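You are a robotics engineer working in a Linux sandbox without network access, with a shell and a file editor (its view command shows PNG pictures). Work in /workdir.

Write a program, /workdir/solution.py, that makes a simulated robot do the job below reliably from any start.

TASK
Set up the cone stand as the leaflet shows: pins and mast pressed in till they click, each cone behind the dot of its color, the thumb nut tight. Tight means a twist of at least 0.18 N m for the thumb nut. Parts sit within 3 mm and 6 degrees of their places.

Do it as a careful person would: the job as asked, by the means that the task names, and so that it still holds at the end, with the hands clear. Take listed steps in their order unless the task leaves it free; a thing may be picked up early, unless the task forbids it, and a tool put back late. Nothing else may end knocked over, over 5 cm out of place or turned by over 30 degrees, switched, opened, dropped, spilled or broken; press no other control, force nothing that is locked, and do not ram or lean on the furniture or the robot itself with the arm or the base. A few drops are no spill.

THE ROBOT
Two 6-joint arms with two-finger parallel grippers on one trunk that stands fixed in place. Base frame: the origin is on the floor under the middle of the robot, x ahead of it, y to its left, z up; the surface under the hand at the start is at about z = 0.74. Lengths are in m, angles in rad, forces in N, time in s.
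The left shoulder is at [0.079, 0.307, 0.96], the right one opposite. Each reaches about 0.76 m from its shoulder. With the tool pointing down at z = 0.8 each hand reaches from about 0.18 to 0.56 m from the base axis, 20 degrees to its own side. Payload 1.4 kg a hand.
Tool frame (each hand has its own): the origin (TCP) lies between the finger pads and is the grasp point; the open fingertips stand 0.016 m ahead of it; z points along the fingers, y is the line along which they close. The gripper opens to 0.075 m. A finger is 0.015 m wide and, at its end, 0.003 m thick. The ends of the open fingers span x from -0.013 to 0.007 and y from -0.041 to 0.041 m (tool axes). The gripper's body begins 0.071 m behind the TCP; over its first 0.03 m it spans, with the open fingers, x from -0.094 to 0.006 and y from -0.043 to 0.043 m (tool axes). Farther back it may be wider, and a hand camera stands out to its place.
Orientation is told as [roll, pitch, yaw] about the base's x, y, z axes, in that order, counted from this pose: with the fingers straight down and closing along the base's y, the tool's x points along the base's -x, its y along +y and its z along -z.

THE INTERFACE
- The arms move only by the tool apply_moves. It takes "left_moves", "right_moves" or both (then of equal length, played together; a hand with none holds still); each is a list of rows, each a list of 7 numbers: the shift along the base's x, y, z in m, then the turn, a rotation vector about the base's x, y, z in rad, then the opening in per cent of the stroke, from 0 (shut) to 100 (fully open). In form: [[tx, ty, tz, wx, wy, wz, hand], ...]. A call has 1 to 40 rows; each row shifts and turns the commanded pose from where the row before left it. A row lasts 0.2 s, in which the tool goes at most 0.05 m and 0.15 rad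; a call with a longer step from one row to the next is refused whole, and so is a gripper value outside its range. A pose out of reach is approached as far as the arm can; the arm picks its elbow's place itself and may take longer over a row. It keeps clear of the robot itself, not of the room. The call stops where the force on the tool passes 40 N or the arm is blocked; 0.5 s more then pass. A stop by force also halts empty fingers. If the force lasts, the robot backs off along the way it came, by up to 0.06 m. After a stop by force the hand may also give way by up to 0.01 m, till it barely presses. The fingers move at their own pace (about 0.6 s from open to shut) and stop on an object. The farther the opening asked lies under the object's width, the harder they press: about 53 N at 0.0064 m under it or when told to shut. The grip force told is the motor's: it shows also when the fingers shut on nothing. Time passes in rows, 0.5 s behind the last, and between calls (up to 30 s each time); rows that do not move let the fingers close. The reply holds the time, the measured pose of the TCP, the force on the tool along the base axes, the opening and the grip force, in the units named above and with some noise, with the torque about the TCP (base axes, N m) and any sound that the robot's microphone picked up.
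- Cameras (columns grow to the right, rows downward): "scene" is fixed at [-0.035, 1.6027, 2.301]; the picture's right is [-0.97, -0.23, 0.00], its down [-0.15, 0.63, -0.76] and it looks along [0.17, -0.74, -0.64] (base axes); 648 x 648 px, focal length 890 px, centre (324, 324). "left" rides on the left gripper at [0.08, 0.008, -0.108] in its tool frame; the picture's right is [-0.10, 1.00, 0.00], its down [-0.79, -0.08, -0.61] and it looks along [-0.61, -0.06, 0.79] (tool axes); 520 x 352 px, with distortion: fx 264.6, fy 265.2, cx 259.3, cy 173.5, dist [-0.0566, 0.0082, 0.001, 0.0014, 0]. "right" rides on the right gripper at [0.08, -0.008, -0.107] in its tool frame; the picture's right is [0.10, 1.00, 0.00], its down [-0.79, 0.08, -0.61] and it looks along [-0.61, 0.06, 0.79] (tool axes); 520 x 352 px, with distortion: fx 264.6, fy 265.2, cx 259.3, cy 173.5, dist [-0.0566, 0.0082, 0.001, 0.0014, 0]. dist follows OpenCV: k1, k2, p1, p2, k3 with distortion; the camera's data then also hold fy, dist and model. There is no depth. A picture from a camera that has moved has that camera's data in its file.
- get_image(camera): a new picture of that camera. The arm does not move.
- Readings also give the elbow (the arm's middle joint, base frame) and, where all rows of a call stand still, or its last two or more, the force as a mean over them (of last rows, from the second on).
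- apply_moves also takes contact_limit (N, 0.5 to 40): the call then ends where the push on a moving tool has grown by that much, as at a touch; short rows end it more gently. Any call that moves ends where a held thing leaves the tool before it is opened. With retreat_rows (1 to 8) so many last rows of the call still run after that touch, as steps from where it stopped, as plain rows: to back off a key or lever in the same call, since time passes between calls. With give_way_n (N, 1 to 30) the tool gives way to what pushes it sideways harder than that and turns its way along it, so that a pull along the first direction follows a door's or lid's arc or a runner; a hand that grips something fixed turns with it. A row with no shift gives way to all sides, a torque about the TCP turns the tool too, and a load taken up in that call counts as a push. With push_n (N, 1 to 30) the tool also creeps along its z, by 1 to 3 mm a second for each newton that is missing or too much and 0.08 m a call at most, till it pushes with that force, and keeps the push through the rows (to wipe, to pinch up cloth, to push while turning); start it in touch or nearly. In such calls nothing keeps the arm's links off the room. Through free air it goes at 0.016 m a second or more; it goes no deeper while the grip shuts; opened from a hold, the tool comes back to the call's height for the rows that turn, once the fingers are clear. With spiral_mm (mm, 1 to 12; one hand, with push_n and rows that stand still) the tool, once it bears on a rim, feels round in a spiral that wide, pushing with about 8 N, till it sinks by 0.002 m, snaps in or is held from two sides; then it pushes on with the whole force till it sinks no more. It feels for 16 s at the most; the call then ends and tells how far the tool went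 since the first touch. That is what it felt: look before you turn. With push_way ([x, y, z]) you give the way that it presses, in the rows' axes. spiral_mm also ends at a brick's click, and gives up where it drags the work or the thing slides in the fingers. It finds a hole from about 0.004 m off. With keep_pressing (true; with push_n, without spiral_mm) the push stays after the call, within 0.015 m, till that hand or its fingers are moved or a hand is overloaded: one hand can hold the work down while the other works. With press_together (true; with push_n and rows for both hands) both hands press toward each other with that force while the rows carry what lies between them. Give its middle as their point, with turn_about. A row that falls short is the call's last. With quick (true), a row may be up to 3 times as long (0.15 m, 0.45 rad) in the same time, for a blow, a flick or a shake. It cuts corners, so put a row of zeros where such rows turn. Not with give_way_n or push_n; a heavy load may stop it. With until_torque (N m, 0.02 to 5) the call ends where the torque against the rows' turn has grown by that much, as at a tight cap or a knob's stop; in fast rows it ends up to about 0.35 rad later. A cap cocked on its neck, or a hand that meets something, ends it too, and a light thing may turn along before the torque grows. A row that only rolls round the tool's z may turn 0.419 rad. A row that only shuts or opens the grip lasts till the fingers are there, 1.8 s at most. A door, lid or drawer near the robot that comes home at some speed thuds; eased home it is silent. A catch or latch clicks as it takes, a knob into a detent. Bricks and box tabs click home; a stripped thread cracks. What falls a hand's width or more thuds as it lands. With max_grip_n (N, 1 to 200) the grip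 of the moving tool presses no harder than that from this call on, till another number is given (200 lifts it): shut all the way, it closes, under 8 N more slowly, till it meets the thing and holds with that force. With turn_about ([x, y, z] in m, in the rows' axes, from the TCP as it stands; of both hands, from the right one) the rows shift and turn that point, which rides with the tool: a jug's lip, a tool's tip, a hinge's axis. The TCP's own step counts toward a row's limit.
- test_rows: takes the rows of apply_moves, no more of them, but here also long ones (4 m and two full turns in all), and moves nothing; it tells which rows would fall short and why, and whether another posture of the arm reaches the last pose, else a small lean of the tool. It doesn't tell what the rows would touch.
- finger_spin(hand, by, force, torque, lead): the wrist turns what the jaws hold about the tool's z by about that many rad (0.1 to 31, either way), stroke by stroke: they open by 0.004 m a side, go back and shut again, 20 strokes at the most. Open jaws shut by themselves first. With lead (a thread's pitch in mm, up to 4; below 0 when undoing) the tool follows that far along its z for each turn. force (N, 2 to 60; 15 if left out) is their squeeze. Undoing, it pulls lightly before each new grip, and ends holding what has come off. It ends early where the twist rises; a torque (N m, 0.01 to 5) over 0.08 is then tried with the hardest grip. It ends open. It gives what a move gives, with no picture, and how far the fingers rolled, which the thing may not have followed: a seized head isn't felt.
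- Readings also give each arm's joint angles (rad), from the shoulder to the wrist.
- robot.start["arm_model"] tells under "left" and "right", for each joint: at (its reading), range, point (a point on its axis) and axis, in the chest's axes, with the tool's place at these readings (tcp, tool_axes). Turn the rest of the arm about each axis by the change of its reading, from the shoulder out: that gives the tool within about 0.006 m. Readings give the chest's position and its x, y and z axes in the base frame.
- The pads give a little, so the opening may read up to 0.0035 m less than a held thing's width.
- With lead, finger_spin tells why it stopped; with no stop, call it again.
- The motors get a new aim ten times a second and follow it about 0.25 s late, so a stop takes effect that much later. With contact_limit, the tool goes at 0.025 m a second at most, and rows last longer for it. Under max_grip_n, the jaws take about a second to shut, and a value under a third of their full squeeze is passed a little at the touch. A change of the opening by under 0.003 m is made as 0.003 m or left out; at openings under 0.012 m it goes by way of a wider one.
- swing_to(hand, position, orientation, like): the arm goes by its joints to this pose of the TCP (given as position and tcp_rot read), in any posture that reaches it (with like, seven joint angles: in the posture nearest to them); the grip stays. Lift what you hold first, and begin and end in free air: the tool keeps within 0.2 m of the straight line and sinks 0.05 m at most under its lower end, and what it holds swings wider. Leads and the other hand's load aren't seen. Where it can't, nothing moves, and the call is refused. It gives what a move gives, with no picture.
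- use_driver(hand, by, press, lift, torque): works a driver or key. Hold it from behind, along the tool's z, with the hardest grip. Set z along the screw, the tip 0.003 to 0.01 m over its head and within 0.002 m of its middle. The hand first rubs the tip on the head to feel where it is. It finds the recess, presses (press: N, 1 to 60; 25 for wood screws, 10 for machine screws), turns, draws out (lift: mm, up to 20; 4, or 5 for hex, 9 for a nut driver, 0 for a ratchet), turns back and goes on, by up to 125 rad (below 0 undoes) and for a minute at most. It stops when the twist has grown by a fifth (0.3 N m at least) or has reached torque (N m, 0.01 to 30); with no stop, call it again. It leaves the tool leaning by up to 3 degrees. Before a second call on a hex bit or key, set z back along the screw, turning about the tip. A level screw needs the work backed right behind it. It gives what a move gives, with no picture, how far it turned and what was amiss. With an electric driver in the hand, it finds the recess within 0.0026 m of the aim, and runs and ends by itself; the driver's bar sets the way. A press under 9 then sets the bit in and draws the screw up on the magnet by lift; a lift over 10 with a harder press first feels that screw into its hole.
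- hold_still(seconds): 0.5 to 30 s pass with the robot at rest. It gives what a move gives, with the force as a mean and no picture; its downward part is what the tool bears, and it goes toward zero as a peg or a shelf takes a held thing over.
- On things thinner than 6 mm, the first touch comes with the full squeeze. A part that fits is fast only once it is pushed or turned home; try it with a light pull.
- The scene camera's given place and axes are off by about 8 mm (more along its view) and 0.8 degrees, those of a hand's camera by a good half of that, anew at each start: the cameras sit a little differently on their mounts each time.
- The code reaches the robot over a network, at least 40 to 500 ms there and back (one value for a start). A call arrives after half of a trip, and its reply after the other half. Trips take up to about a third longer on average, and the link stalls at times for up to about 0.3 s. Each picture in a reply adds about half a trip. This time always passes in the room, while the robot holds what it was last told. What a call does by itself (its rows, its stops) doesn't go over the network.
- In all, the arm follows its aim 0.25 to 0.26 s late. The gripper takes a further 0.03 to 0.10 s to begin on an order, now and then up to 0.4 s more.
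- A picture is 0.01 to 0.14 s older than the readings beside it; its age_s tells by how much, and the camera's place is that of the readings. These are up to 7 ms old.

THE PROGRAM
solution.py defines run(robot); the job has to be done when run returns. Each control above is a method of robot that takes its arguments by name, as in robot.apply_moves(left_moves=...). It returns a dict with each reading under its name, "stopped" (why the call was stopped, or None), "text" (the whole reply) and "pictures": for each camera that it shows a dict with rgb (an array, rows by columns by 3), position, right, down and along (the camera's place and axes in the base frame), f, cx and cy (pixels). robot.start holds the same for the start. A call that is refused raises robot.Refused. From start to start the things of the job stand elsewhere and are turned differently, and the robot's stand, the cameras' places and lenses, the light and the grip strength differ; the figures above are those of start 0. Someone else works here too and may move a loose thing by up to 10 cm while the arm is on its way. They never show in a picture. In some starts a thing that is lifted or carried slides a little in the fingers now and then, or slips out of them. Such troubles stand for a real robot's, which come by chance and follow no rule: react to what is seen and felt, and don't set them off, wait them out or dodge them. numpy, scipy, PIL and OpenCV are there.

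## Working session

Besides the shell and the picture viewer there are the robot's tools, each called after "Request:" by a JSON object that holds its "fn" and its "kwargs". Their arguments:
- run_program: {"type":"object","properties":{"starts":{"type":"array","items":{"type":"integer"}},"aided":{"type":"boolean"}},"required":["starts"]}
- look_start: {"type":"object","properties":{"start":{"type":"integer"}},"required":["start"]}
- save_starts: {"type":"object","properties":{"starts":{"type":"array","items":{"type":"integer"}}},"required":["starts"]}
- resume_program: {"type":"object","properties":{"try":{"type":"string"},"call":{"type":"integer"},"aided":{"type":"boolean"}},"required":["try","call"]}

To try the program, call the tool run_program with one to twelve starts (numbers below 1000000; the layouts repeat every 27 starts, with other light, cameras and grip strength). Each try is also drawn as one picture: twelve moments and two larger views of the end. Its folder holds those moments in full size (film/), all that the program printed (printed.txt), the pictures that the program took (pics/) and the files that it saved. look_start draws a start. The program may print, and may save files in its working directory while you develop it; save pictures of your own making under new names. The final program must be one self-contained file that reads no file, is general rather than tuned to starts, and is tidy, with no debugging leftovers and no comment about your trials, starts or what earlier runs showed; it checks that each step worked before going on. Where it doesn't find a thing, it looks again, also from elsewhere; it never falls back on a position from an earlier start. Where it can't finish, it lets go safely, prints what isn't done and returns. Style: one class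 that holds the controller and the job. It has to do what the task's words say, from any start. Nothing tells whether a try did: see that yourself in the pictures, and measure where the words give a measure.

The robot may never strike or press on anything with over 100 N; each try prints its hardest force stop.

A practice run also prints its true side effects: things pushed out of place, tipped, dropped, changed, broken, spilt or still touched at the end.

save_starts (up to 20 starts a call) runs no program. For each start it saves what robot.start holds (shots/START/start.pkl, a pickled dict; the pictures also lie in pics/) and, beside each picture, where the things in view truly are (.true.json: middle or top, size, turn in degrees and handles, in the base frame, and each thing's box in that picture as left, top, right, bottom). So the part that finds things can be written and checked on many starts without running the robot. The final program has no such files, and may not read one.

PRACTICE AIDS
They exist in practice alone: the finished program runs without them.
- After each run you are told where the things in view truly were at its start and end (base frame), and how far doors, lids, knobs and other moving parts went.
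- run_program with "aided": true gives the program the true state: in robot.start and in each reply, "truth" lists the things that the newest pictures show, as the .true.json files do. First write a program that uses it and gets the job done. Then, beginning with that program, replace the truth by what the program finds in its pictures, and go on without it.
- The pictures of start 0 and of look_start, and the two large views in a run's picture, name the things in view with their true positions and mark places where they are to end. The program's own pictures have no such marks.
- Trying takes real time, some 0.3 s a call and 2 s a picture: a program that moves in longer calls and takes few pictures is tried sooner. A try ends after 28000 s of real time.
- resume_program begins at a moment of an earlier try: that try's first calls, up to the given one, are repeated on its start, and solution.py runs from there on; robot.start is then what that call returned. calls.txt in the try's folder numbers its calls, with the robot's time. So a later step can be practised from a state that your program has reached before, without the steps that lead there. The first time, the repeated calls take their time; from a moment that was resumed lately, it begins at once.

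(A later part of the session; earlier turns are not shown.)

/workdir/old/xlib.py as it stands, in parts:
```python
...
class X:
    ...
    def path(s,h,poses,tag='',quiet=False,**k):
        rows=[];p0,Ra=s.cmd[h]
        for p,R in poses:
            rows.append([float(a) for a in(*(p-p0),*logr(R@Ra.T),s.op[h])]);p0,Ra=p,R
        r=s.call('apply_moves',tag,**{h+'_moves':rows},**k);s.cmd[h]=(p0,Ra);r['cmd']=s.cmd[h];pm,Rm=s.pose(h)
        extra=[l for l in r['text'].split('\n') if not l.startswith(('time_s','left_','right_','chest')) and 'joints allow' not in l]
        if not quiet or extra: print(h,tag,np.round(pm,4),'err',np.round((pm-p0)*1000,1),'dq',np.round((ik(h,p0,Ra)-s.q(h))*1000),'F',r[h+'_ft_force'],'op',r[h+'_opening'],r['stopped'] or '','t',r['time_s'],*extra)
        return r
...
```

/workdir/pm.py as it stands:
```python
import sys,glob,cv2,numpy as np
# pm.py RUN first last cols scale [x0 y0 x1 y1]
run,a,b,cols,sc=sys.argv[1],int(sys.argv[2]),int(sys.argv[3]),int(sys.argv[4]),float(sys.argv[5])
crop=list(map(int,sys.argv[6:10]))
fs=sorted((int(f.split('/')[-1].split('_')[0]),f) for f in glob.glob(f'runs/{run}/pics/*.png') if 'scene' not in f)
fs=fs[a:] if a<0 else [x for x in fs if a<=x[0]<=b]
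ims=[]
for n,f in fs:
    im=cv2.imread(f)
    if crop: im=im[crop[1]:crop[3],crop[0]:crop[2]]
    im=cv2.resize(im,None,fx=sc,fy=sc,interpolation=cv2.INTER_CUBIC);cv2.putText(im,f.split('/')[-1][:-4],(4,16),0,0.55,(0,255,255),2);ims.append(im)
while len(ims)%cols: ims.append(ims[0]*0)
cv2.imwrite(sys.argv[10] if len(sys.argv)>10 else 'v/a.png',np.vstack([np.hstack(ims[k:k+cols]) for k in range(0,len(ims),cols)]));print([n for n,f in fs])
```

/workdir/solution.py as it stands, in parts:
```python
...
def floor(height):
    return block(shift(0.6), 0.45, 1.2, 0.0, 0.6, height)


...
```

Request:
{"fn": "run_program", "kwargs": {"starts": [491,492,493,494,495,496,497,498,499,500,501,502]}}

```text
start 491: the program ran to its end; ended at 1665 s after 814 calls; force stops 0; side effects: none; picture: runs/052_start491/film.png
truly, at the start (base frame, m): cone stand base middle [0.417, -0.027, 0.762], turned -93.0 degrees; cone holder middle [0.285, 0.28, 0.763], turned 42.0 degrees; yellow thread cone middle [0.436, -0.424, 0.791], turned -92.0 degrees; cone holder middle [0.277, 0.204, 0.763], turned -177.0 degrees; green thread cone middle [0.35, -0.277, 0.791], turned -92.0 degrees; cone holder middle [0.218, 0.396, 0.76], turned -2.0 degrees; red thread cone middle [0.336, -0.411, 0.791], turned -92.0 degrees; cone holder middle [0.63, 0.249, 0.755], turned -13.0 degrees; blue thread cone middle [0.462, -0.247, 0.791], turned -156.0 degrees; thread guide bar middle [0.238, -0.242, 0.756], turned -91.0 degrees; spool pin middle [0.386, 0.375, 0.793], turned -90.0 degrees; spool pin middle [0.386, 0.315, 0.793], turned -90.0 degrees; spool pin middle [0.386, 0.255, 0.793], turned -90.0 degrees; spool pin middle [0.386, 0.195, 0.793], turned -90.0 degrees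; square mast middle [0.466, 0.315, 0.843], turned -90.0 degrees; thumb nut middle [0.451, 0.202, 0.755], turned 149.0 degrees
truly, at the end (base frame, m): cone stand base middle [0.417, -0.027, 0.762], turned -93.0 degrees; cone holder middle [0.403, 0.01, 0.776], turned 65.0 degrees; yellow thread cone middle [0.407, 0.083, 0.807], turned -23.0 degrees; cone holder middle [0.406, 0.083, 0.776], turned -102.0 degrees; green thread cone middle [0.403, 0.01, 0.807], turned -19.0 degrees; cone holder middle [0.399, -0.062, 0.776], turned -143.0 degrees; red thread cone middle [0.398, -0.062, 0.807], turned 1.0 degrees; cone holder middle [0.395, -0.134, 0.776], turned -78.0 degrees; blue thread cone middle [0.395, -0.134, 0.807], turned -100.0 degrees; thread guide bar middle [0.46, -0.029, 0.931], turned -93.0 degrees; square mast middle [0.46, -0.029, 0.856], turned -93.0 degrees; thumb nut middle [0.46, -0.029, 0.947], turned 106.0 degrees; cone stand thread parts board middle [0.353, -0.352, 0.744], turned -92.0 degrees; cone stand pin parts board middle [0.366, 0.285, 0.759], turned -90.0 degrees
The cone stand is set up.

start 492: the program ran to its end; ended at 1676 s after 824 calls; force stops 0; side effects: none; picture: runs/052_start492/film.png
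truly, at the start (base frame, m): cone stand base middle [0.406, 0.02, 0.762], turned -90.0 degrees; cone holder middle [0.229, 0.504, 0.755], turned -150.0 degrees; yellow thread cone middle [0.457, -0.376, 0.791], turned 76.0 degrees; cone holder middle [0.266, 0.053, 0.755], turned -160.0 degrees; green thread cone middle [0.361, -0.222, 0.791], turned -90.0 degrees; cone holder middle [0.253, 0.271, 0.763], turned -123.0 degrees; red thread cone middle [0.35, -0.357, 0.791], turned -90.0 degrees; cone holder middle [0.533, 0.358, 0.755], turned -143.0 degrees; blue thread cone middle [0.473, -0.264, 0.791], turned 64.0 degrees; thread guide bar middle [0.213, -0.387, 0.753], turned 101.0 degrees; spool pin middle [0.386, 0.425, 0.793], turned -90.0 degrees; spool pin middle [0.386, 0.365, 0.793], turned -90.0 degrees; spool pin middle [0.386, 0.305, 0.793], turned -90.0 degrees; spool pin middle [0.386, 0.245, 0.793], turned -90.0 degrees; square mast middle [0.466, 0.365, 0.843], turned -90.0 degrees; thumb nut middle [0.461, 0.265, 0.755], turned -90.0 degrees
truly, at the end (base frame, m): cone stand base middle [0.406, 0.02, 0.762], turned -90.0 degrees; cone holder middle [0.39, 0.128, 0.776], turned 67.0 degrees; yellow thread cone middle [0.39, 0.127, 0.807], turned 132.0 degrees; green thread cone middle [0.392, 0.055, 0.807], turned -27.0 degrees; red thread cone middle [0.392, -0.017, 0.807], turned -4.0 degrees; blue thread cone middle [0.391, -0.088, 0.807], turned 137.0 degrees; thread guide bar middle [0.449, 0.02, 0.931], turned -91.0 degrees; square mast middle [0.449, 0.02, 0.856], turned -90.0 degrees; thumb nut middle [0.449, 0.02, 0.947], turned -136.0 degrees; cone stand pin parts board middle [0.366, 0.334, 0.759], turned -90.0 degrees; cone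 stand thread parts board middle [0.365, -0.297, 0.744], turned -90.0 degrees
Trouble: the stand does not show where it was.
The cone stand is set up.

start 493: the program ran to its end; ended at 1500 s after 837 calls; force stops 0; side effects: none; picture: runs/052_start493/film.png
truly, at the start (base frame, m): cone stand base middle [0.456, -0.13, 0.762], turned -90.0 degrees; cone holder middle [0.325, 0.361, 0.755], turned -109.0 degrees; yellow thread cone middle [0.482, -0.488, 0.791], turned -174.0 degrees; cone holder middle [0.481, 0.42, 0.755], turned 42.0 degrees; green thread cone middle [0.421, -0.363, 0.791], turned -95.0 degrees; cone holder middle [0.303, -0.203, 0.755], turned -109.0 degrees; red thread cone middle [0.4, -0.497, 0.791], turned -95.0 degrees; cone holder middle [0.293, 0.061, 0.763], turned 45.0 degrees; blue thread cone middle [0.514, -0.339, 0.791], turned -38.0 degrees; thread guide bar middle [0.309, -0.442, 0.756], turned 83.0 degrees; spool pin middle [0.436, 0.215, 0.793], turned -90.0 degrees; spool pin middle [0.436, 0.155, 0.793], turned -90.0 degrees; spool pin middle [0.436, 0.095, 0.793], turned -90.0 degrees; square mast middle [0.516, 0.215, 0.843], turned -90.0 degrees; thumb nut middle [0.501, 0.124, 0.755], turned -172.0 degrees; cone stand thread parts board middle [0.42, -0.438, 0.744], turned -95.0 degrees
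truly, at the end (base frame, m): cone stand base middle [0.353, -0.135, 0.762], turned -90.0 degrees; cone holder middle [0.337, -0.026, 0.776], turned -136.0 degrees; yellow thread cone middle [0.338, -0.027, 0.807], turned -93.0 degrees; green thread cone middle [0.337, -0.1, 0.807], turned -17.0 degrees; red thread cone middle [0.337, -0.171, 0.807], turned -2.0 degrees; blue thread cone middle [0.339, -0.243, 0.807], turned 42.0 degrees; thread guide bar middle [0.396, -0.135, 0.931], turned -90.0 degrees; square mast middle [0.396, -0.135, 0.856], turned 179.0 degrees; thumb nut middle [0.396, -0.135, 0.947], turned 129.0 degrees; cone stand thread parts board middle [0.42, -0.438, 0.744], turned -95.0 degrees; cone stand pin parts board middle [0.416, 0.185, 0.759], turned -90.0 degrees
Trouble: the right arm was stopped (stopped in row 7 (right hand): the held thing left the tool; the commanded pose is now the measured one).
Trouble: the cone has left the fingers.
The cone stand is set up.

start 494: the program ran to its end; ended at 2373 s after 1145 calls; force stops 0; side effects: cs bar on the floor; picture: runs/052_start494/film.png
truly, at the start (base frame, m): cone stand base middle [0.453, 0.02, 0.762], turned -96.0 degrees; cone holder middle [0.239, 0.456, 0.755], turned -132.0 degrees; yellow thread cone middle [0.55, -0.351, 0.791], turned 128.0 degrees; cone holder middle [0.345, 0.545, 0.755], turned -70.0 degrees; green thread cone middle [0.443, -0.22, 0.791], turned -87.0 degrees; cone holder middle [0.595, 0.254, 0.755], turned -62.0 degrees; red thread cone middle [0.44, -0.355, 0.791], turned -87.0 degrees; cone holder middle [0.329, 0.344, 0.763], turned 109.0 degrees; blue thread cone middle [0.534, -0.183, 0.791], turned -171.0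 degrees; thread guide bar middle [0.327, -0.308, 0.756], turned 110.0 degrees; spool pin middle [0.436, 0.425, 0.793], turned -90.0 degrees; spool pin middle [0.436, 0.365, 0.793], turned -90.0 degrees; spool pin middle [0.436, 0.305, 0.793], turned -90.0 degrees; spool pin middle [0.436, 0.245, 0.793], turned -90.0 degrees; square mast middle [0.516, 0.365, 0.843], turned -90.0 degrees; thumb nut middle [0.511, 0.265, 0.755], turned -90.0 degrees
truly, at the end (base frame, m): cone stand base middle [0.408, 0.023, 0.762], turned -96.0 degrees; cone holder middle [0.389, -0.01, 0.776], turned 120.0 degrees; yellow thread cone middle [0.404, 0.134, 0.807], turned -161.0 degrees; cone holder middle [0.396, 0.06, 0.776], turned -153.0 degrees; green thread cone middle [0.396, 0.059, 0.807], turned -33.0 degrees; cone holder middle [0.382, -0.083, 0.776], turned -114.0 degrees; red thread cone middle [0.39, -0.01, 0.807], turned -4.0 degrees; cone holder middle [0.404, 0.133, 0.776], turned 72.0 degrees; blue thread cone middle [0.383, -0.083, 0.807], turned -117.0 degrees; square mast middle [0.451, 0.019, 0.856], turned -96.0 degrees; thumb nut middle [0.511, 0.265, 0.755], turned -90.0 degrees; cone stand pin parts board middle [0.416, 0.335, 0.759], turned -90.0 degrees; cone stand thread parts board middle [0.452, -0.294, 0.744], turned -87.0 degrees
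Trouble: the bar has left the fingers.
Trouble: the bar is not found.
Trouble: the bar is not found.
Trouble: the bar is not found.
Trouble: the bar is not found.
Trouble: the bar is not found.
Trouble: the bar is not found.
Trouble: the bar is not found.
Trouble: the bar is not found.
Trouble: the bar is not found.
Trouble: the bar is not found.
Trouble: the bar is not found.
Giving up: a step keeps failing.
Not fitted: bar, nut

start 495: the program ran to its end; ended at 1402 s after 784 calls; force stops 1, the hardest at 40 N; side effects: none; picture: runs/052_start495/film.png
truly, at the start (base frame, m): cone stand base middle [0.436, -0.027, 0.762], turned -96.0 degrees; cone holder middle [0.313, 0.497, 0.755], turned 125.0 degrees; yellow thread cone middle [0.529, -0.417, 0.791], turned -71.0 degrees; cone holder middle [0.286, 0.293, 0.763], turned -169.0 degrees; green thread cone middle [0.414, -0.251, 0.791], turned -105.0 degrees; cone holder middle [0.287, 0.088, 0.755], turned -126.0 degrees; red thread cone middle [0.419, -0.404, 0.791], turned -85.0 degrees; cone holder middle [0.686, 0.305, 0.755], turned 139.0 degrees; blue thread cone middle [0.513, -0.284, 0.791], turned -85.0 degrees; thread guide bar middle [0.323, -0.437, 0.756], turned 87.0 degrees; spool pin middle [0.436, 0.375, 0.793], turned -90.0 degrees; spool pin middle [0.436, 0.315, 0.793], turned -90.0 degrees; spool pin middle [0.436, 0.255, 0.793], turned -90.0 degrees; spool pin middle [0.436, 0.195, 0.793], turned -90.0 degrees; square mast middle [0.516, 0.315, 0.843], turned -90.0 degrees; thumb nut middle [0.524, 0.213, 0.755], turned -26.0 degrees
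truly, at the end (base frame, m): cone stand base middle [0.408, -0.025, 0.762], turned -96.0 degrees; cone holder middle [0.397, 0.012, 0.776], turned 47.0 degrees; yellow thread cone middle [0.403, 0.084, 0.807], turned -14.0 degrees; cone holder middle [0.39, -0.059, 0.776], turned -155.0 degrees; green thread cone middle [0.398, 0.012, 0.807], turned -34.0 degrees; cone holder middle [0.382, -0.131, 0.776], turned 179.0 degrees; red thread cone middle [0.39, -0.059, 0.807], turned 0.0 degrees; blue thread cone middle [0.382, -0.131, 0.807], turned -13.0 degrees; thread guide bar middle [0.451, -0.029, 0.931], turned -98.0 degrees; square mast middle [0.451, -0.029, 0.856], turned -96.0 degrees; thumb nut middle [0.451, -0.029, 0.947], turned -50.0 degrees; cone stand thread parts board middle [0.428, -0.342, 0.744], turned -85.0 degrees; cone stand pin parts board middle [0.416, 0.285, 0.759], turned -90.0 degrees
The cone stand is set up.

start 496: the program ran to its end; ended at 1416 s after 816 calls; force stops 0; side effects: none; picture: runs/052_start496/film.png
truly, at the start (base frame, m): cone stand base middle [0.414, 0.006, 0.762], turned -89.0 degrees; cone holder middle [0.236, 0.521, 0.755], turned 116.0 degrees; yellow thread cone middle [0.454, -0.372, 0.791], turned -91.0 degrees; cone holder middle [0.23, 0.077, 0.755], turned 36.0 degrees; green thread cone middle [0.348, -0.215, 0.791], turned 114.0 degrees; cone holder middle [0.281, 0.219, 0.763], turned -179.0 degrees; red thread cone middle [0.354, -0.359, 0.791], turned -91.0 degrees; cone holder middle [0.358, 0.541, 0.755], turned 16.0 degrees; blue thread cone middle [0.479, -0.205, 0.791], turned 26.0 degrees; thread guide bar middle [0.234, -0.098, 0.753], turned 106.0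 degrees; spool pin middle [0.402, 0.416, 0.793], turned -89.0 degrees; spool pin middle [0.403, 0.356, 0.793], turned -89.0 degrees; spool pin middle [0.404, 0.296, 0.793], turned -89.0 degrees; spool pin middle [0.405, 0.236, 0.793], turned -89.0 degrees; square mast middle [0.483, 0.358, 0.843], turned -89.0 degrees; thumb nut middle [0.48, 0.258, 0.755], turned -89.0 degrees
truly, at the end (base frame, m): cone stand base middle [0.414, 0.006, 0.762], turned -88.0 degrees; cone holder middle [0.397, 0.041, 0.776], turned 14.0 degrees; yellow thread cone middle [0.396, 0.114, 0.807], turned -35.0 degrees; cone holder middle [0.401, -0.102, 0.776], turned 106.0 degrees; green thread cone middle [0.398, 0.04, 0.807], turned 172.0 degrees; cone holder middle [0.399, -0.03, 0.776], turned 157.0 degrees; red thread cone middle [0.4, -0.03, 0.807], turned -2.0 degrees; cone holder middle [0.396, 0.114, 0.776], turned -59.0 degrees; blue thread cone middle [0.403, -0.103, 0.807], turned 88.0 degrees; thread guide bar middle [0.456, 0.007, 0.931], turned 91.0 degrees; square mast middle [0.457, 0.007, 0.856], turned -179.0 degrees; thumb nut middle [0.457, 0.007, 0.947], turned -132.0 degrees; cone stand thread parts board middle [0.37, -0.3, 0.744], turned -91.0 degrees; cone stand pin parts board middle [0.384, 0.326, 0.759], turned -89.0 degrees
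The cone stand is set up.

start 497: the program ran to its end; ended at 1478 s after 770 calls; force stops 0; side effects: none; picture: runs/052_start497/film.png
truly, at the start (base frame, m): cone stand base middle [0.385, -0.03, 0.762], turned -91.0 degrees; cone holder middle [0.349, 0.479, 0.755], turned 66.0 degrees; yellow thread cone middle [0.464, -0.429, 0.791], turned -113.0 degrees; cone holder middle [0.208, 0.267, 0.759], turned 36.0 degrees; green thread cone middle [0.355, -0.286, 0.791], turned 151.0 degrees; cone holder middle [0.242, -0.005, 0.755], turned 132.0 degrees; red thread cone middle [0.351, -0.405, 0.791], turned -90.0 degrees; cone holder middle [0.324, 0.321, 0.763], turned 85.0 degrees; blue thread cone middle [0.456, -0.295, 0.791], turned -90.0 degrees; thread guide bar middle [0.266, -0.345, 0.756], turned -90.0 degrees; spool pin middle [0.386, 0.375, 0.793], turned -90.0 degrees; spool pin middle [0.386, 0.315, 0.793], turned -90.0 degrees; spool pin middle [0.386, 0.255, 0.793], turned -90.0 degrees; spool pin middle [0.386, 0.195, 0.793], turned -90.0 degrees; square mast middle [0.466, 0.315, 0.843], turned -90.0 degrees; thumb nut middle [0.47, 0.224, 0.755], turned -40.0 degrees
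truly, at the end (base frame, m): cone stand base middle [0.385, -0.03, 0.762], turned -91.0 degrees; yellow thread cone middle [0.372, 0.077, 0.807], turned -54.0 degrees; cone holder middle [0.367, -0.137, 0.776], turned 81.0 degrees; green thread cone middle [0.371, 0.007, 0.807], turned -142.0 degrees; red thread cone middle [0.368, -0.065, 0.807], turned -3.0 degrees; cone holder middle [0.368, -0.065, 0.776], turned 9.0 degrees; blue thread cone middle [0.368, -0.138, 0.807], turned -17.0 degrees; thread guide bar middle [0.428, -0.031, 0.931], turned 88.0 degrees; square mast middle [0.428, -0.031, 0.856], turned 178.0 degrees; thumb nut middle [0.428, -0.031, 0.947], turned -74.0 degrees; cone stand thread parts board middle [0.366, -0.345, 0.744], turned -90.0 degrees; cone stand pin parts board middle [0.366, 0.285, 0.759], turned -90.0 degrees
The cone stand is set up.

start 498: the program ran to its end; ended at 1582 s after 871 calls; force stops 0; side effects: none; picture: runs/052_start498/film.png
truly, at the start (base frame, m): cone stand base middle [0.496, 0.02, 0.762], turned -86.0 degrees; cone holder middle [0.518, 0.553, 0.755], turned -132.0 degrees; yellow thread cone middle [0.561, -0.362, 0.791], turned -89.0 degrees; cone holder middle [0.353, 0.477, 0.76], turned 46.0 degrees; green thread cone middle [0.469, -0.218, 0.791], turned -89.0 degrees; cone holder middle [0.35, 0.08, 0.755], turned -163.0 degrees; red thread cone middle [0.461, -0.354, 0.791], turned -89.0 degrees; cone holder middle [0.592, 0.429, 0.763], turned 11.0 degrees; blue thread cone middle [0.575, -0.222, 0.791], turned -92.0 degrees; thread guide bar middle [0.306, -0.376, 0.748], turned -91.0 degrees; spool pin middle [0.495, 0.416, 0.793], turned -89.0 degrees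; spool pin middle [0.496, 0.356, 0.793], turned -89.0 degrees; spool pin middle [0.496, 0.296, 0.793], turned -89.0 degrees; spool pin middle [0.497, 0.236, 0.793], turned -89.0 degrees; square mast middle [0.576, 0.357, 0.843], turned -89.0 degrees; thumb nut middle [0.572, 0.257, 0.755], turned -89.0 degrees
truly, at the end (base frame, m): cone stand base middle [0.408, 0.016, 0.762], turned -88.0 degrees; yellow thread cone middle [0.389, 0.124, 0.807], turned -34.0 degrees; green thread cone middle [0.392, 0.052, 0.807], turned -25.0 degrees; cone holder middle [0.397, -0.092, 0.776], turned 41.0 degrees; blue thread cone middle [0.398, -0.093, 0.807], turned -25.0 degrees; thread guide bar middle [0.451, 0.018, 0.931], turned 92.0 degrees; square mast middle [0.451, 0.018, 0.856], turned -178.0 degrees; thumb nut middle [0.451, 0.018, 0.947], turned -139.0 degrees; cone stand pin parts board middle [0.476, 0.326, 0.759], turned -89.0 degrees; cone stand thread parts board middle [0.475, -0.293, 0.744], turned -89.0 degrees
Trouble: the nut has been moved.
The cone stand is set up.

start 499: the program ran to its end; ended at 1557 s after 874 calls; force stops 0; side effects: none; picture: runs/052_start499/film.png
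truly, at the start (base frame, m): cone stand base middle [0.551, -0.037, 0.762], turned -90.0 degrees; cone holder middle [0.527, 0.444, 0.76], turned -133.0 degrees; yellow thread cone middle [0.601, -0.415, 0.791], turned -90.0 degrees; cone holder middle [0.36, 0.337, 0.759], turned 109.0 degrees; green thread cone middle [0.511, -0.27, 0.791], turned -90.0 degrees; cone holder middle [0.667, 0.273, 0.759], turned -86.0 degrees; red thread cone middle [0.501, -0.405, 0.791], turned -90.0 degrees; cone holder middle [0.418, -0.112, 0.755], turned 132.0 degrees; blue thread cone middle [0.608, -0.275, 0.791], turned 167.0 degrees; thread guide bar middle [0.359, -0.323, 0.748], turned 89.0 degrees; spool pin middle [0.548, 0.379, 0.793], turned -101.0 degrees; spool pin middle [0.537, 0.32, 0.793], turned -101.0 degrees; spool pin middle [0.526, 0.261, 0.793], turned -101.0 degrees; spool pin middle [0.515, 0.202, 0.793], turned -101.0 degrees; square mast middle [0.615, 0.305, 0.843], turned -101.0 degrees; thumb nut middle [0.592, 0.208, 0.755], turned -101.0 degrees
truly, at the end (base frame, m): cone stand base middle [0.416, -0.039, 0.762], turned -91.0 degrees; yellow thread cone middle [0.403, 0.069, 0.807], turned -36.0 degrees; green thread cone middle [0.401, -0.004, 0.807], turned -13.0 degrees; cone holder middle [0.398, -0.147, 0.776], turned 174.0 degrees; red thread cone middle [0.401, -0.076, 0.807], turned -4.0 degrees; blue thread cone middle [0.4, -0.147, 0.807], turned -135.0 degrees; thread guide bar middle [0.459, -0.04, 0.931], turned 91.0 degrees; square mast middle [0.459, -0.04, 0.856], turned 178.0 degrees; thumb nut middle [0.459, -0.04, 0.947], turned -139.0 degrees; cone stand thread parts board middle [0.516, -0.345, 0.744], turned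 -90.0 degrees; cone stand pin parts board middle [0.512, 0.294, 0.759], turned -101.0 degrees
The cone stand is set up.

start 500: the program ran to its end; ended at 2727 s after 1323 calls; force stops 0; side effects: none; picture: runs/052_start500/film.png
truly, at the start (base frame, m): cone stand base middle [0.557, -0.089, 0.762], turned -87.0 degrees; cone holder middle [0.435, 0.278, 0.763], turned -113.0 degrees; yellow thread cone middle [0.622, -0.458, 0.791], turned 79.0 degrees; cone holder middle [0.411, 0.058, 0.755], turned 44.0 degrees; green thread cone middle [0.526, -0.326, 0.791], turned -89.0 degrees; cone holder middle [0.491, 0.462, 0.755], turned 84.0 degrees; red thread cone middle [0.52, -0.461, 0.791], turned -89.0 degrees; cone holder middle [0.392, -0.111, 0.755], turned -146.0 degrees; blue thread cone middle [0.62, -0.301, 0.791], turned 125.0 degrees; thread guide bar middle [0.379, -0.337, 0.753], turned -76.0 degrees; spool pin middle [0.536, 0.325, 0.793], turned -90.0 degrees; spool pin middle [0.536, 0.265, 0.793], turned -90.0 degrees; spool pin middle [0.536, 0.205, 0.793], turned -90.0 degrees; spool pin middle [0.536, 0.145, 0.793], turned -90.0 degrees; square mast middle [0.616, 0.265, 0.843], turned -90.0 degrees; thumb nut middle [0.595, 0.17, 0.755], turned -30.0 degrees
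truly, at the end (base frame, m): cone stand base middle [0.389, -0.09, 0.762], turned -87.0 degrees; cone holder middle [0.368, 0.016, 0.776], turned 171.0 degrees; yellow thread cone middle [0.369, 0.016, 0.807], turned 142.0 degrees; green thread cone middle [0.372, -0.056, 0.807], turned -11.0 degrees; red thread cone middle [0.375, -0.129, 0.807], turned 1.0 degrees; blue thread cone middle [0.379, -0.2, 0.807], turned 177.0 degrees; thread guide bar middle [0.432, -0.088, 0.931], turned 94.0 degrees; square mast middle [0.432, -0.088, 0.856], turned -178.0 degrees; thumb nut middle [0.432, -0.088, 0.947], turned -82.0 degrees; cone stand thread parts board middle [0.533, -0.401, 0.744], turned -89.0 degrees
Trouble: the pin does not go in.
The cone stand is set up.

start 501: the program ran to its end; ended at 1757 s after 900 calls; force stops 0; side effects: none; picture: runs/052_start501/film.png
truly, at the start (base frame, m): cone stand base middle [0.567, -0.076, 0.762], turned -88.0 degrees; cone holder middle [0.507, 0.468, 0.755], turned 81.0 degrees; yellow thread cone middle [0.62, -0.428, 0.791], turned 114.0 degrees; cone holder middle [0.463, 0.241, 0.763], turned -9.0 degrees; green thread cone middle [0.545, -0.318, 0.791], turned -93.0 degrees; cone holder middle [0.743, 0.249, 0.755], turned 92.0 degrees; red thread cone middle [0.527, -0.452, 0.791], turned -93.0 degrees; cone holder middle [0.471, 0.125, 0.763], turned -109.0 degrees; blue thread cone middle [0.638, -0.281, 0.791], turned 125.0 degrees; thread guide bar middle [0.433, -0.5, 0.756], turned 78.0 degrees; spool pin middle [0.536, 0.325, 0.793], turned -90.0 degrees; spool pin middle [0.536, 0.265, 0.793], turned -90.0 degrees; spool pin middle [0.536, 0.205, 0.793], turned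 -90.0 degrees; spool pin middle [0.536, 0.145, 0.793], turned -90.0 degrees; square mast middle [0.616, 0.265, 0.843], turned -90.0 degrees; thumb nut middle [0.594, 0.164, 0.755], turned 119.0 degrees
truly, at the end (base frame, m): cone stand base middle [0.403, -0.08, 0.762], turned -89.0 degrees; cone holder middle [0.385, 0.027, 0.776], turned 37.0 degrees; yellow thread cone middle [0.386, 0.027, 0.807], turned 173.0 degrees; green thread cone middle [0.386, -0.044, 0.807], turned 31.0 degrees; red thread cone middle [0.388, -0.118, 0.807], turned -19.0 degrees; blue thread cone middle [0.389, -0.19, 0.807], turned 176.0 degrees; thread guide bar middle [0.446, -0.079, 0.931], turned -88.0 degrees; square mast middle [0.446, -0.079, 0.856], turned -179.0 degrees; thumb nut middle [0.446, -0.079, 0.947], turned 83.0 degrees; cone stand thread parts board middle [0.545, -0.393, 0.744], turned -93.0 degrees
Trouble: there is no room to take the holder that way.
Trouble: a pose is out of the left arm's reach.
Trouble: a pose is out of the left arm's reach.
The cone stand is set up.

start 502: the program ran to its end; ended at 1533 s after 751 calls; force stops 0; side effects: none; picture: runs/052_start502/film.png
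truly, at the start (base frame, m): cone stand base middle [0.43, 0.013, 0.762], turned -90.0 degrees; cone holder middle [0.563, 0.183, 0.759], turned -174.0 degrees; yellow thread cone middle [0.514, -0.371, 0.791], turned -94.0 degrees; cone holder middle [0.358, 0.518, 0.755], turned -176.0 degrees; green thread cone middle [0.435, -0.22, 0.791], turned -94.0 degrees; cone holder middle [0.234, 0.082, 0.755], turned 148.0 degrees; red thread cone middle [0.415, -0.354, 0.791], turned -94.0 degrees; cone holder middle [0.62, 0.405, 0.755], turned -5.0 degrees; blue thread cone middle [0.523, -0.267, 0.791], turned 31.0 degrees; thread guide bar middle [0.261, -0.172, 0.748], turned -91.0 degrees; spool pin middle [0.436, 0.425, 0.793], turned -90.0 degrees; spool pin middle [0.436, 0.365, 0.793], turned -90.0 degrees; spool pin middle [0.436, 0.305, 0.793], turned -90.0 degrees; spool pin middle [0.436, 0.245, 0.793], turned -90.0 degrees; square mast middle [0.516, 0.365, 0.843], turned -90.0 degrees; thumb nut middle [0.511, 0.265, 0.755], turned -90.0 degrees
truly, at the end (base frame, m): cone stand base middle [0.43, 0.013, 0.762], turned -90.0 degrees; yellow thread cone middle [0.415, 0.12, 0.807], turned -30.0 degrees; cone holder middle [0.414, 0.121, 0.776], turned 126.0 degrees; green thread cone middle [0.415, 0.05, 0.807], turned -44.0 degrees; red thread cone middle [0.416, -0.023, 0.807], turned -4.0 degrees; cone holder middle [0.414, -0.023, 0.776], turned -81.0 degrees; blue thread cone middle [0.416, -0.095, 0.807], turned 104.0 degrees; thread guide bar middle [0.473, 0.013, 0.931], turned -90.0 degrees; square mast middle [0.473, 0.013, 0.856], turned -89.0 degrees; thumb nut middle [0.473, 0.013, 0.947], turned -139.0 degrees; cone stand pin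 parts board middle [0.416, 0.335, 0.759], turned -90.0 degrees; cone stand thread parts board middle [0.434, -0.295, 0.744], turned -94.0 degrees
Trouble: the holder has been moved.
The cone stand is set up.
```

```bash
cd /workdir
cmp solution.py old/solution_052.py && cmp solution.py runs/052_start502/solution.py && echo same; python3 pm.py 052_start498 -16 0 4 0.7; cat runs/052_start498/printed.txt
```

```text
same
[741, 745, 746, 750, 751, 755, 756, 759, 760, 764, 765, 770, 772, 774, 929, 930]
Trouble: the nut has been moved.
The cone stand is set up.
```

View /workdir/runs/052_start498/film.png

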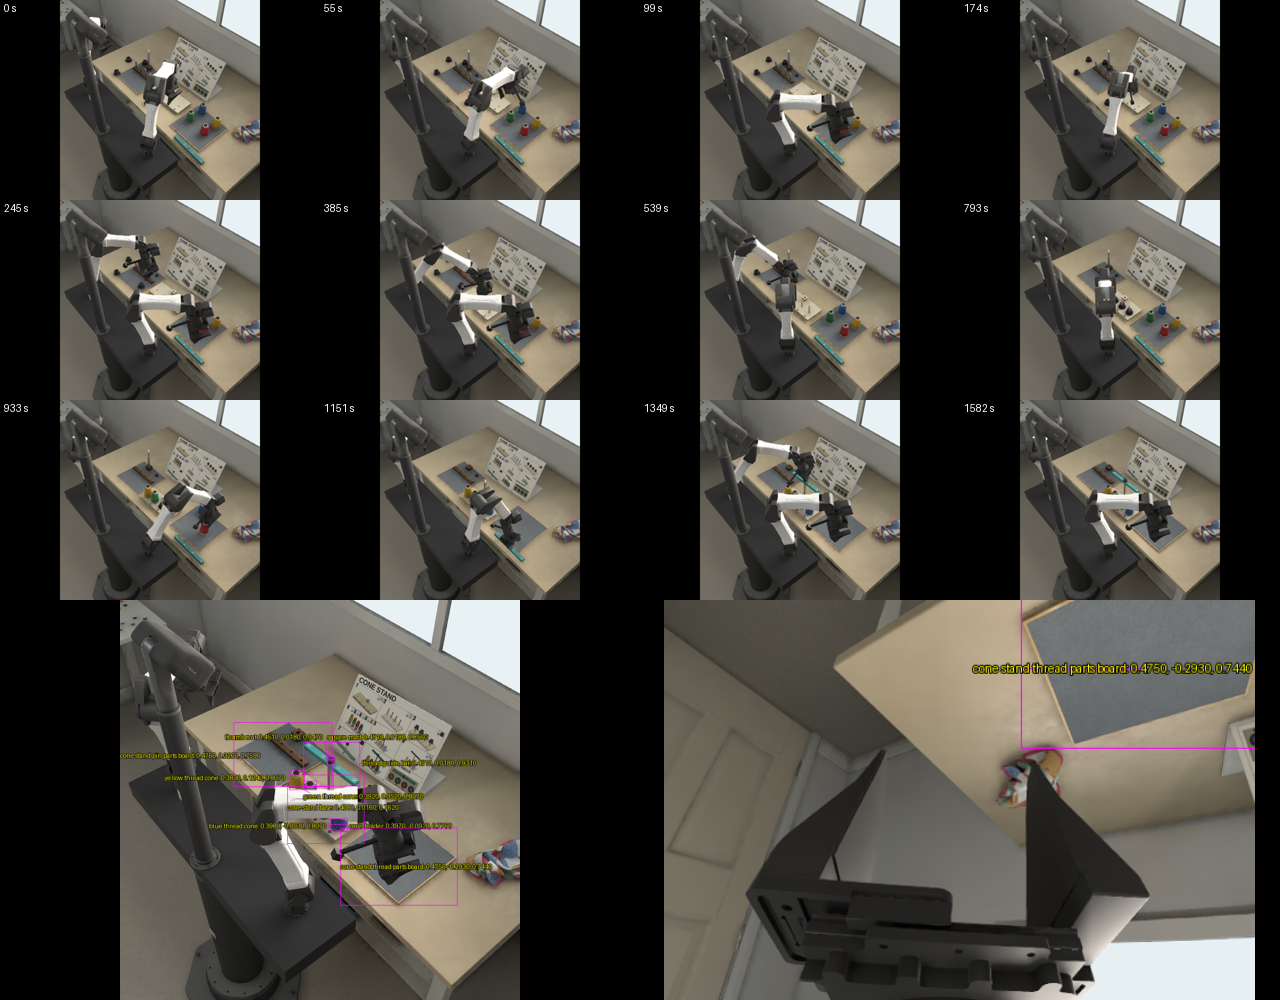

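View /workdir/runs/052_start494/film.png

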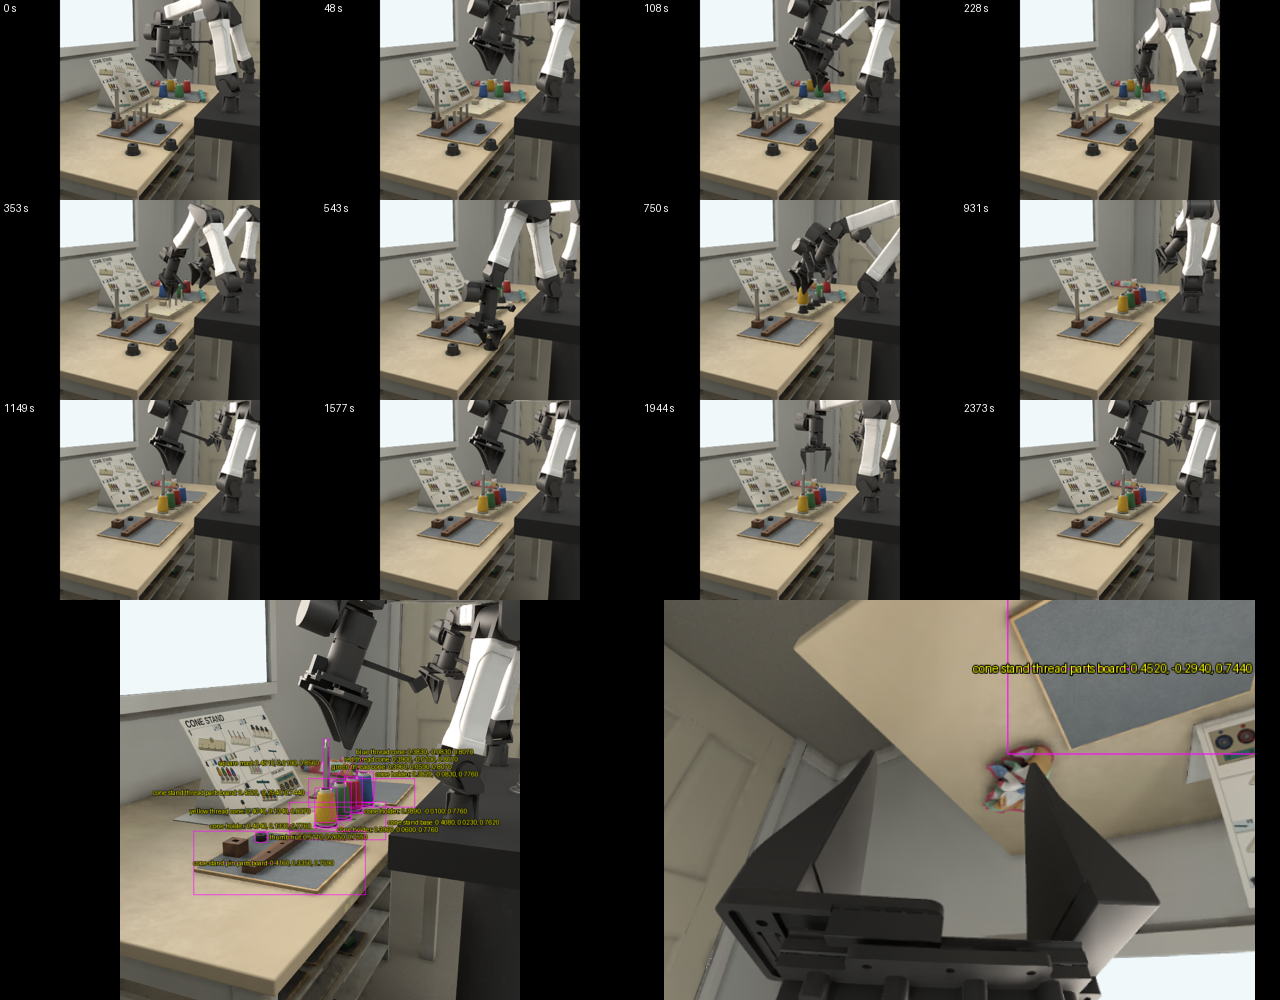

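```bash
cd /workdir; ls -la v/a.png solution.py; cmp solution.py old/solution_052.py && echo same; wc solution.py
```

```text
-rw-r--r-- 1 agent agent  143343 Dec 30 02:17 solution.py
-rw-r--r-- 1 agent agent 2228411 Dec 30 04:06 v/a.png
same
  2704  18056 143343 solution.py
```

View /workdir/v/a.png

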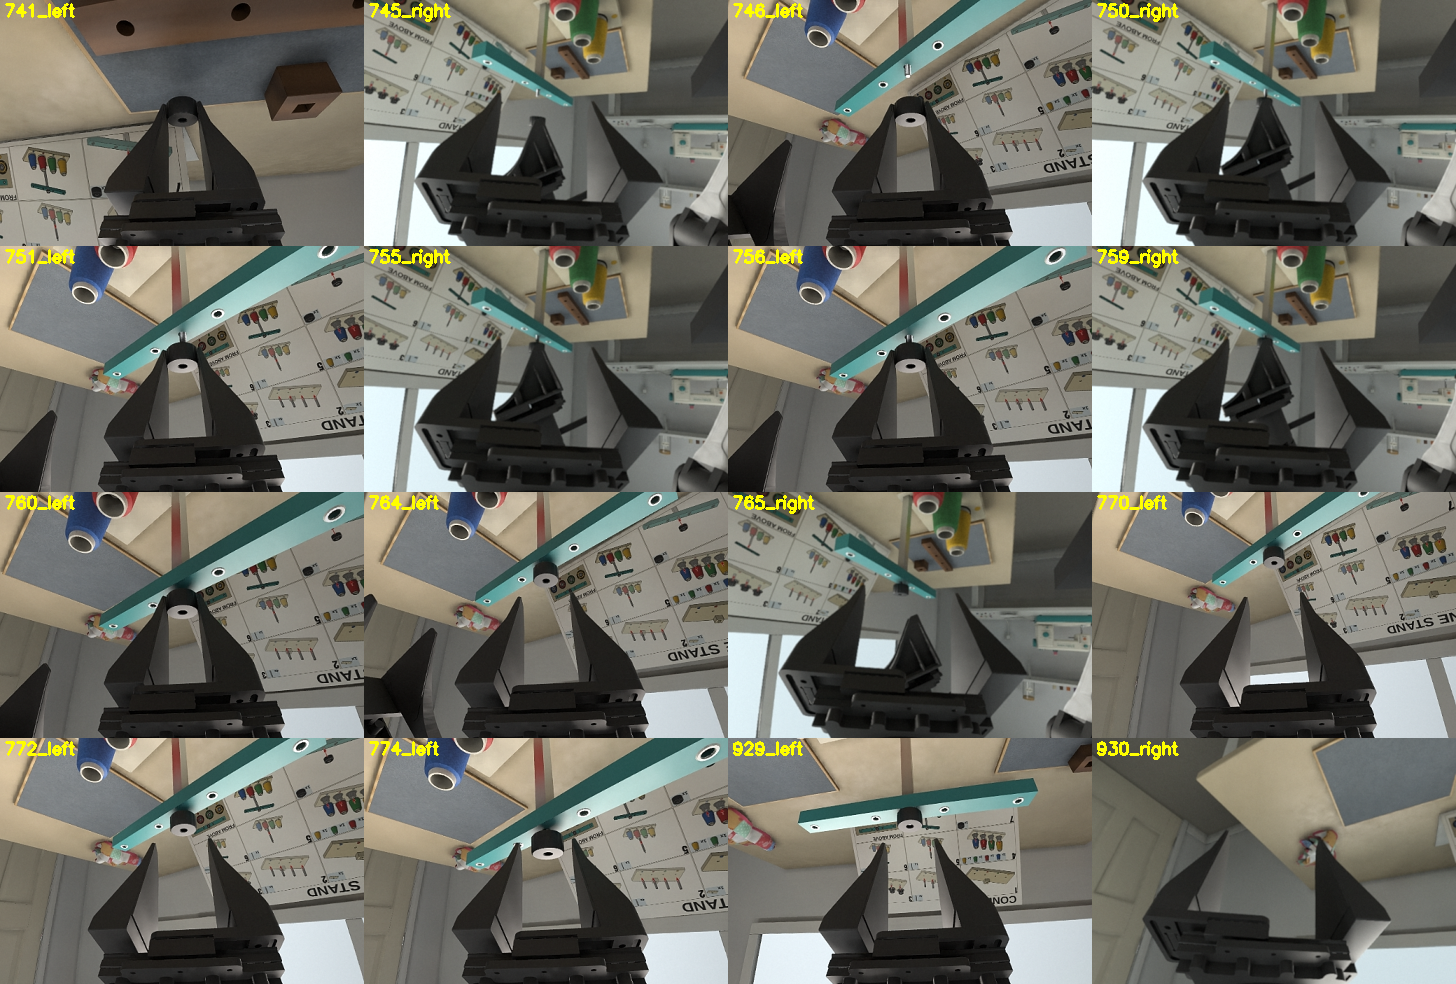

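```bash
cd /workdir; ls -d */052_start498 052_start498 2>/dev/null; d=$(ls -d */052_start498 052_start498 2>/dev/null | head -1); ls $d; ls $d/pics | tail -60 | tr '\n' ' '; echo; cat $d/printed.txt | tail -30
```

```text
runs/052_start498
calls.txt
film
film.png
pics
printed.txt
solution.py
703_right.json 703_right.png 707_left.json 707_left.png 709_left.json 709_left.png 710_right.json 710_right.png 713_left.json 713_left.png 715_left.json 715_left.png 716_right.json 716_right.png 722_left.json 722_left.png 723_right.json 723_right.png 727_right.json 727_right.png 728_left.json 728_left.png 733_left.json 733_left.png 735_left.json 735_left.png 737_left.json 737_left.png 741_left.json 741_left.png 745_right.json 745_right.png 746_left.json 746_left.png 750_right.json 750_right.png 751_left.json 751_left.png 755_right.json 755_right.png 756_left.json 756_left.png 759_right.json 759_right.png 760_left.json 760_left.png 764_left.json 764_left.png 765_right.json 765_right.png 770_left.json 770_left.png 772_left.json 772_left.png 774_left.json 774_left.png 929_left.json 929_left.png 930_right.json 930_right.png 
Trouble: the nut has been moved.
The cone stand is set up.
```

```bash
cd /workdir; for d in $(ls -d */052_start* 2>/dev/null); do echo "== $d"; tail -8 $d/printed.txt; done; grep -n -i "truth\|open(\|pickle\|imwrite\|start [0-9]" solution.py | head
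```

```text
== runs/052_start491
The cone stand is set up.
== runs/052_start492
Trouble: the stand does not show where it was.
The cone stand is set up.
== runs/052_start493
Trouble: the right arm was stopped (stopped in row 7 (right hand): the held thing left the tool; the commanded pose is now the measured one).
Trouble: the cone has left the fingers.
The cone stand is set up.
== runs/052_start494
Trouble: the bar is not found.
Trouble: the bar is not found.
Trouble: the bar is not found.
Trouble: the bar is not found.
Trouble: the bar is not found.
Trouble: the bar is not found.
Giving up: a step keeps failing.
Not fitted: bar, nut
== runs/052_start495
The cone stand is set up.
== runs/052_start496
The cone stand is set up.
== runs/052_start497
The cone stand is set up.
== runs/052_start498
Trouble: the nut has been moved.
The cone stand is set up.
== runs/052_start499
The cone stand is set up.
== runs/052_start500
Trouble: the pin does not go in.
The cone stand is set up.
== runs/052_start501
Trouble: there is no room to take the holder that way.
Trouble: a pose is out of the left arm's reach.
Trouble: a pose is out of the left arm's reach.
The cone stand is set up.
== runs/052_start502
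Trouble: the holder has been moved.
The cone stand is set up.
```

```bash
cd /workdir; python3 - <<'E'
from PIL import Image
import glob,os
fs=sorted(glob.glob('runs/052_start498/pics/*.png'),key=lambda f:int(os.path.basename(f).split('_')[0]))
print([os.path.basename(f) for f in fs[-75:]])
E
python3 pm.py 052_start498 -62 -38 4 0.7; ls -la v/a.png
```

```text
['567_right.png', '570_left.png', '571_right.png', '576_left.png', '577_right.png', '581_right.png', '582_left.png', '586_right.png', '588_right.png', '590_right.png', '596_right.png', '599_left.png', '600_right.png', '604_left.png', '605_right.png', '610_left.png', '611_right.png', '615_right.png', '616_left.png', '621_left.png', '623_left.png', '625_left.png', '635_left.png', '638_right.png', '639_left.png', '641_right.png', '643_right.png', '644_left.png', '648_right.png', '650_right.png', '651_left.png', '657_right.png', '658_left.png', '666_right.png', '667_left.png', '674_left.png', '675_right.png', '680_right.png', '682_right.png', '684_right.png', '690_right.png', '694_left.png', '695_right.png', '700_left.png', '702_left.png', '703_right.png', '707_left.png', '709_left.png', '710_right.png', '713_left.png', '715_left.png', '716_right.png', '722_left.png', '723_right.png', '727_right.png', '728_left.png', '733_left.png', '735_left.png', '737_left.png', '741_left.png', '745_right.png', '746_left.png', '750_right.png', '751_left.png', '755_right.png', '756_left.png', '759_right.png', '760_left.png', '764_left.png', '765_right.png', '770_left.png', '772_left.png', '774_left.png', '929_left.png', '930_right.png']
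[604, 605, 610, 611, 615, 616, 621, 623, 625, 635, 638, 639, 641, 643, 644, 648, 650, 651, 657, 658, 666, 667, 674, 675, 680, 682, 684, 690, 694, 695, 700, 702, 703, 707, 709, 710, 713, 715, 716, 722, 723, 727, 728, 733, 735, 737, 741, 745, 746, 750, 751, 755, 756, 759, 760, 764, 765, 770, 772, 774, 929, 930]
-rw-r--r-- 1 agent agent 8392125 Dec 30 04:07 v/a.png
```

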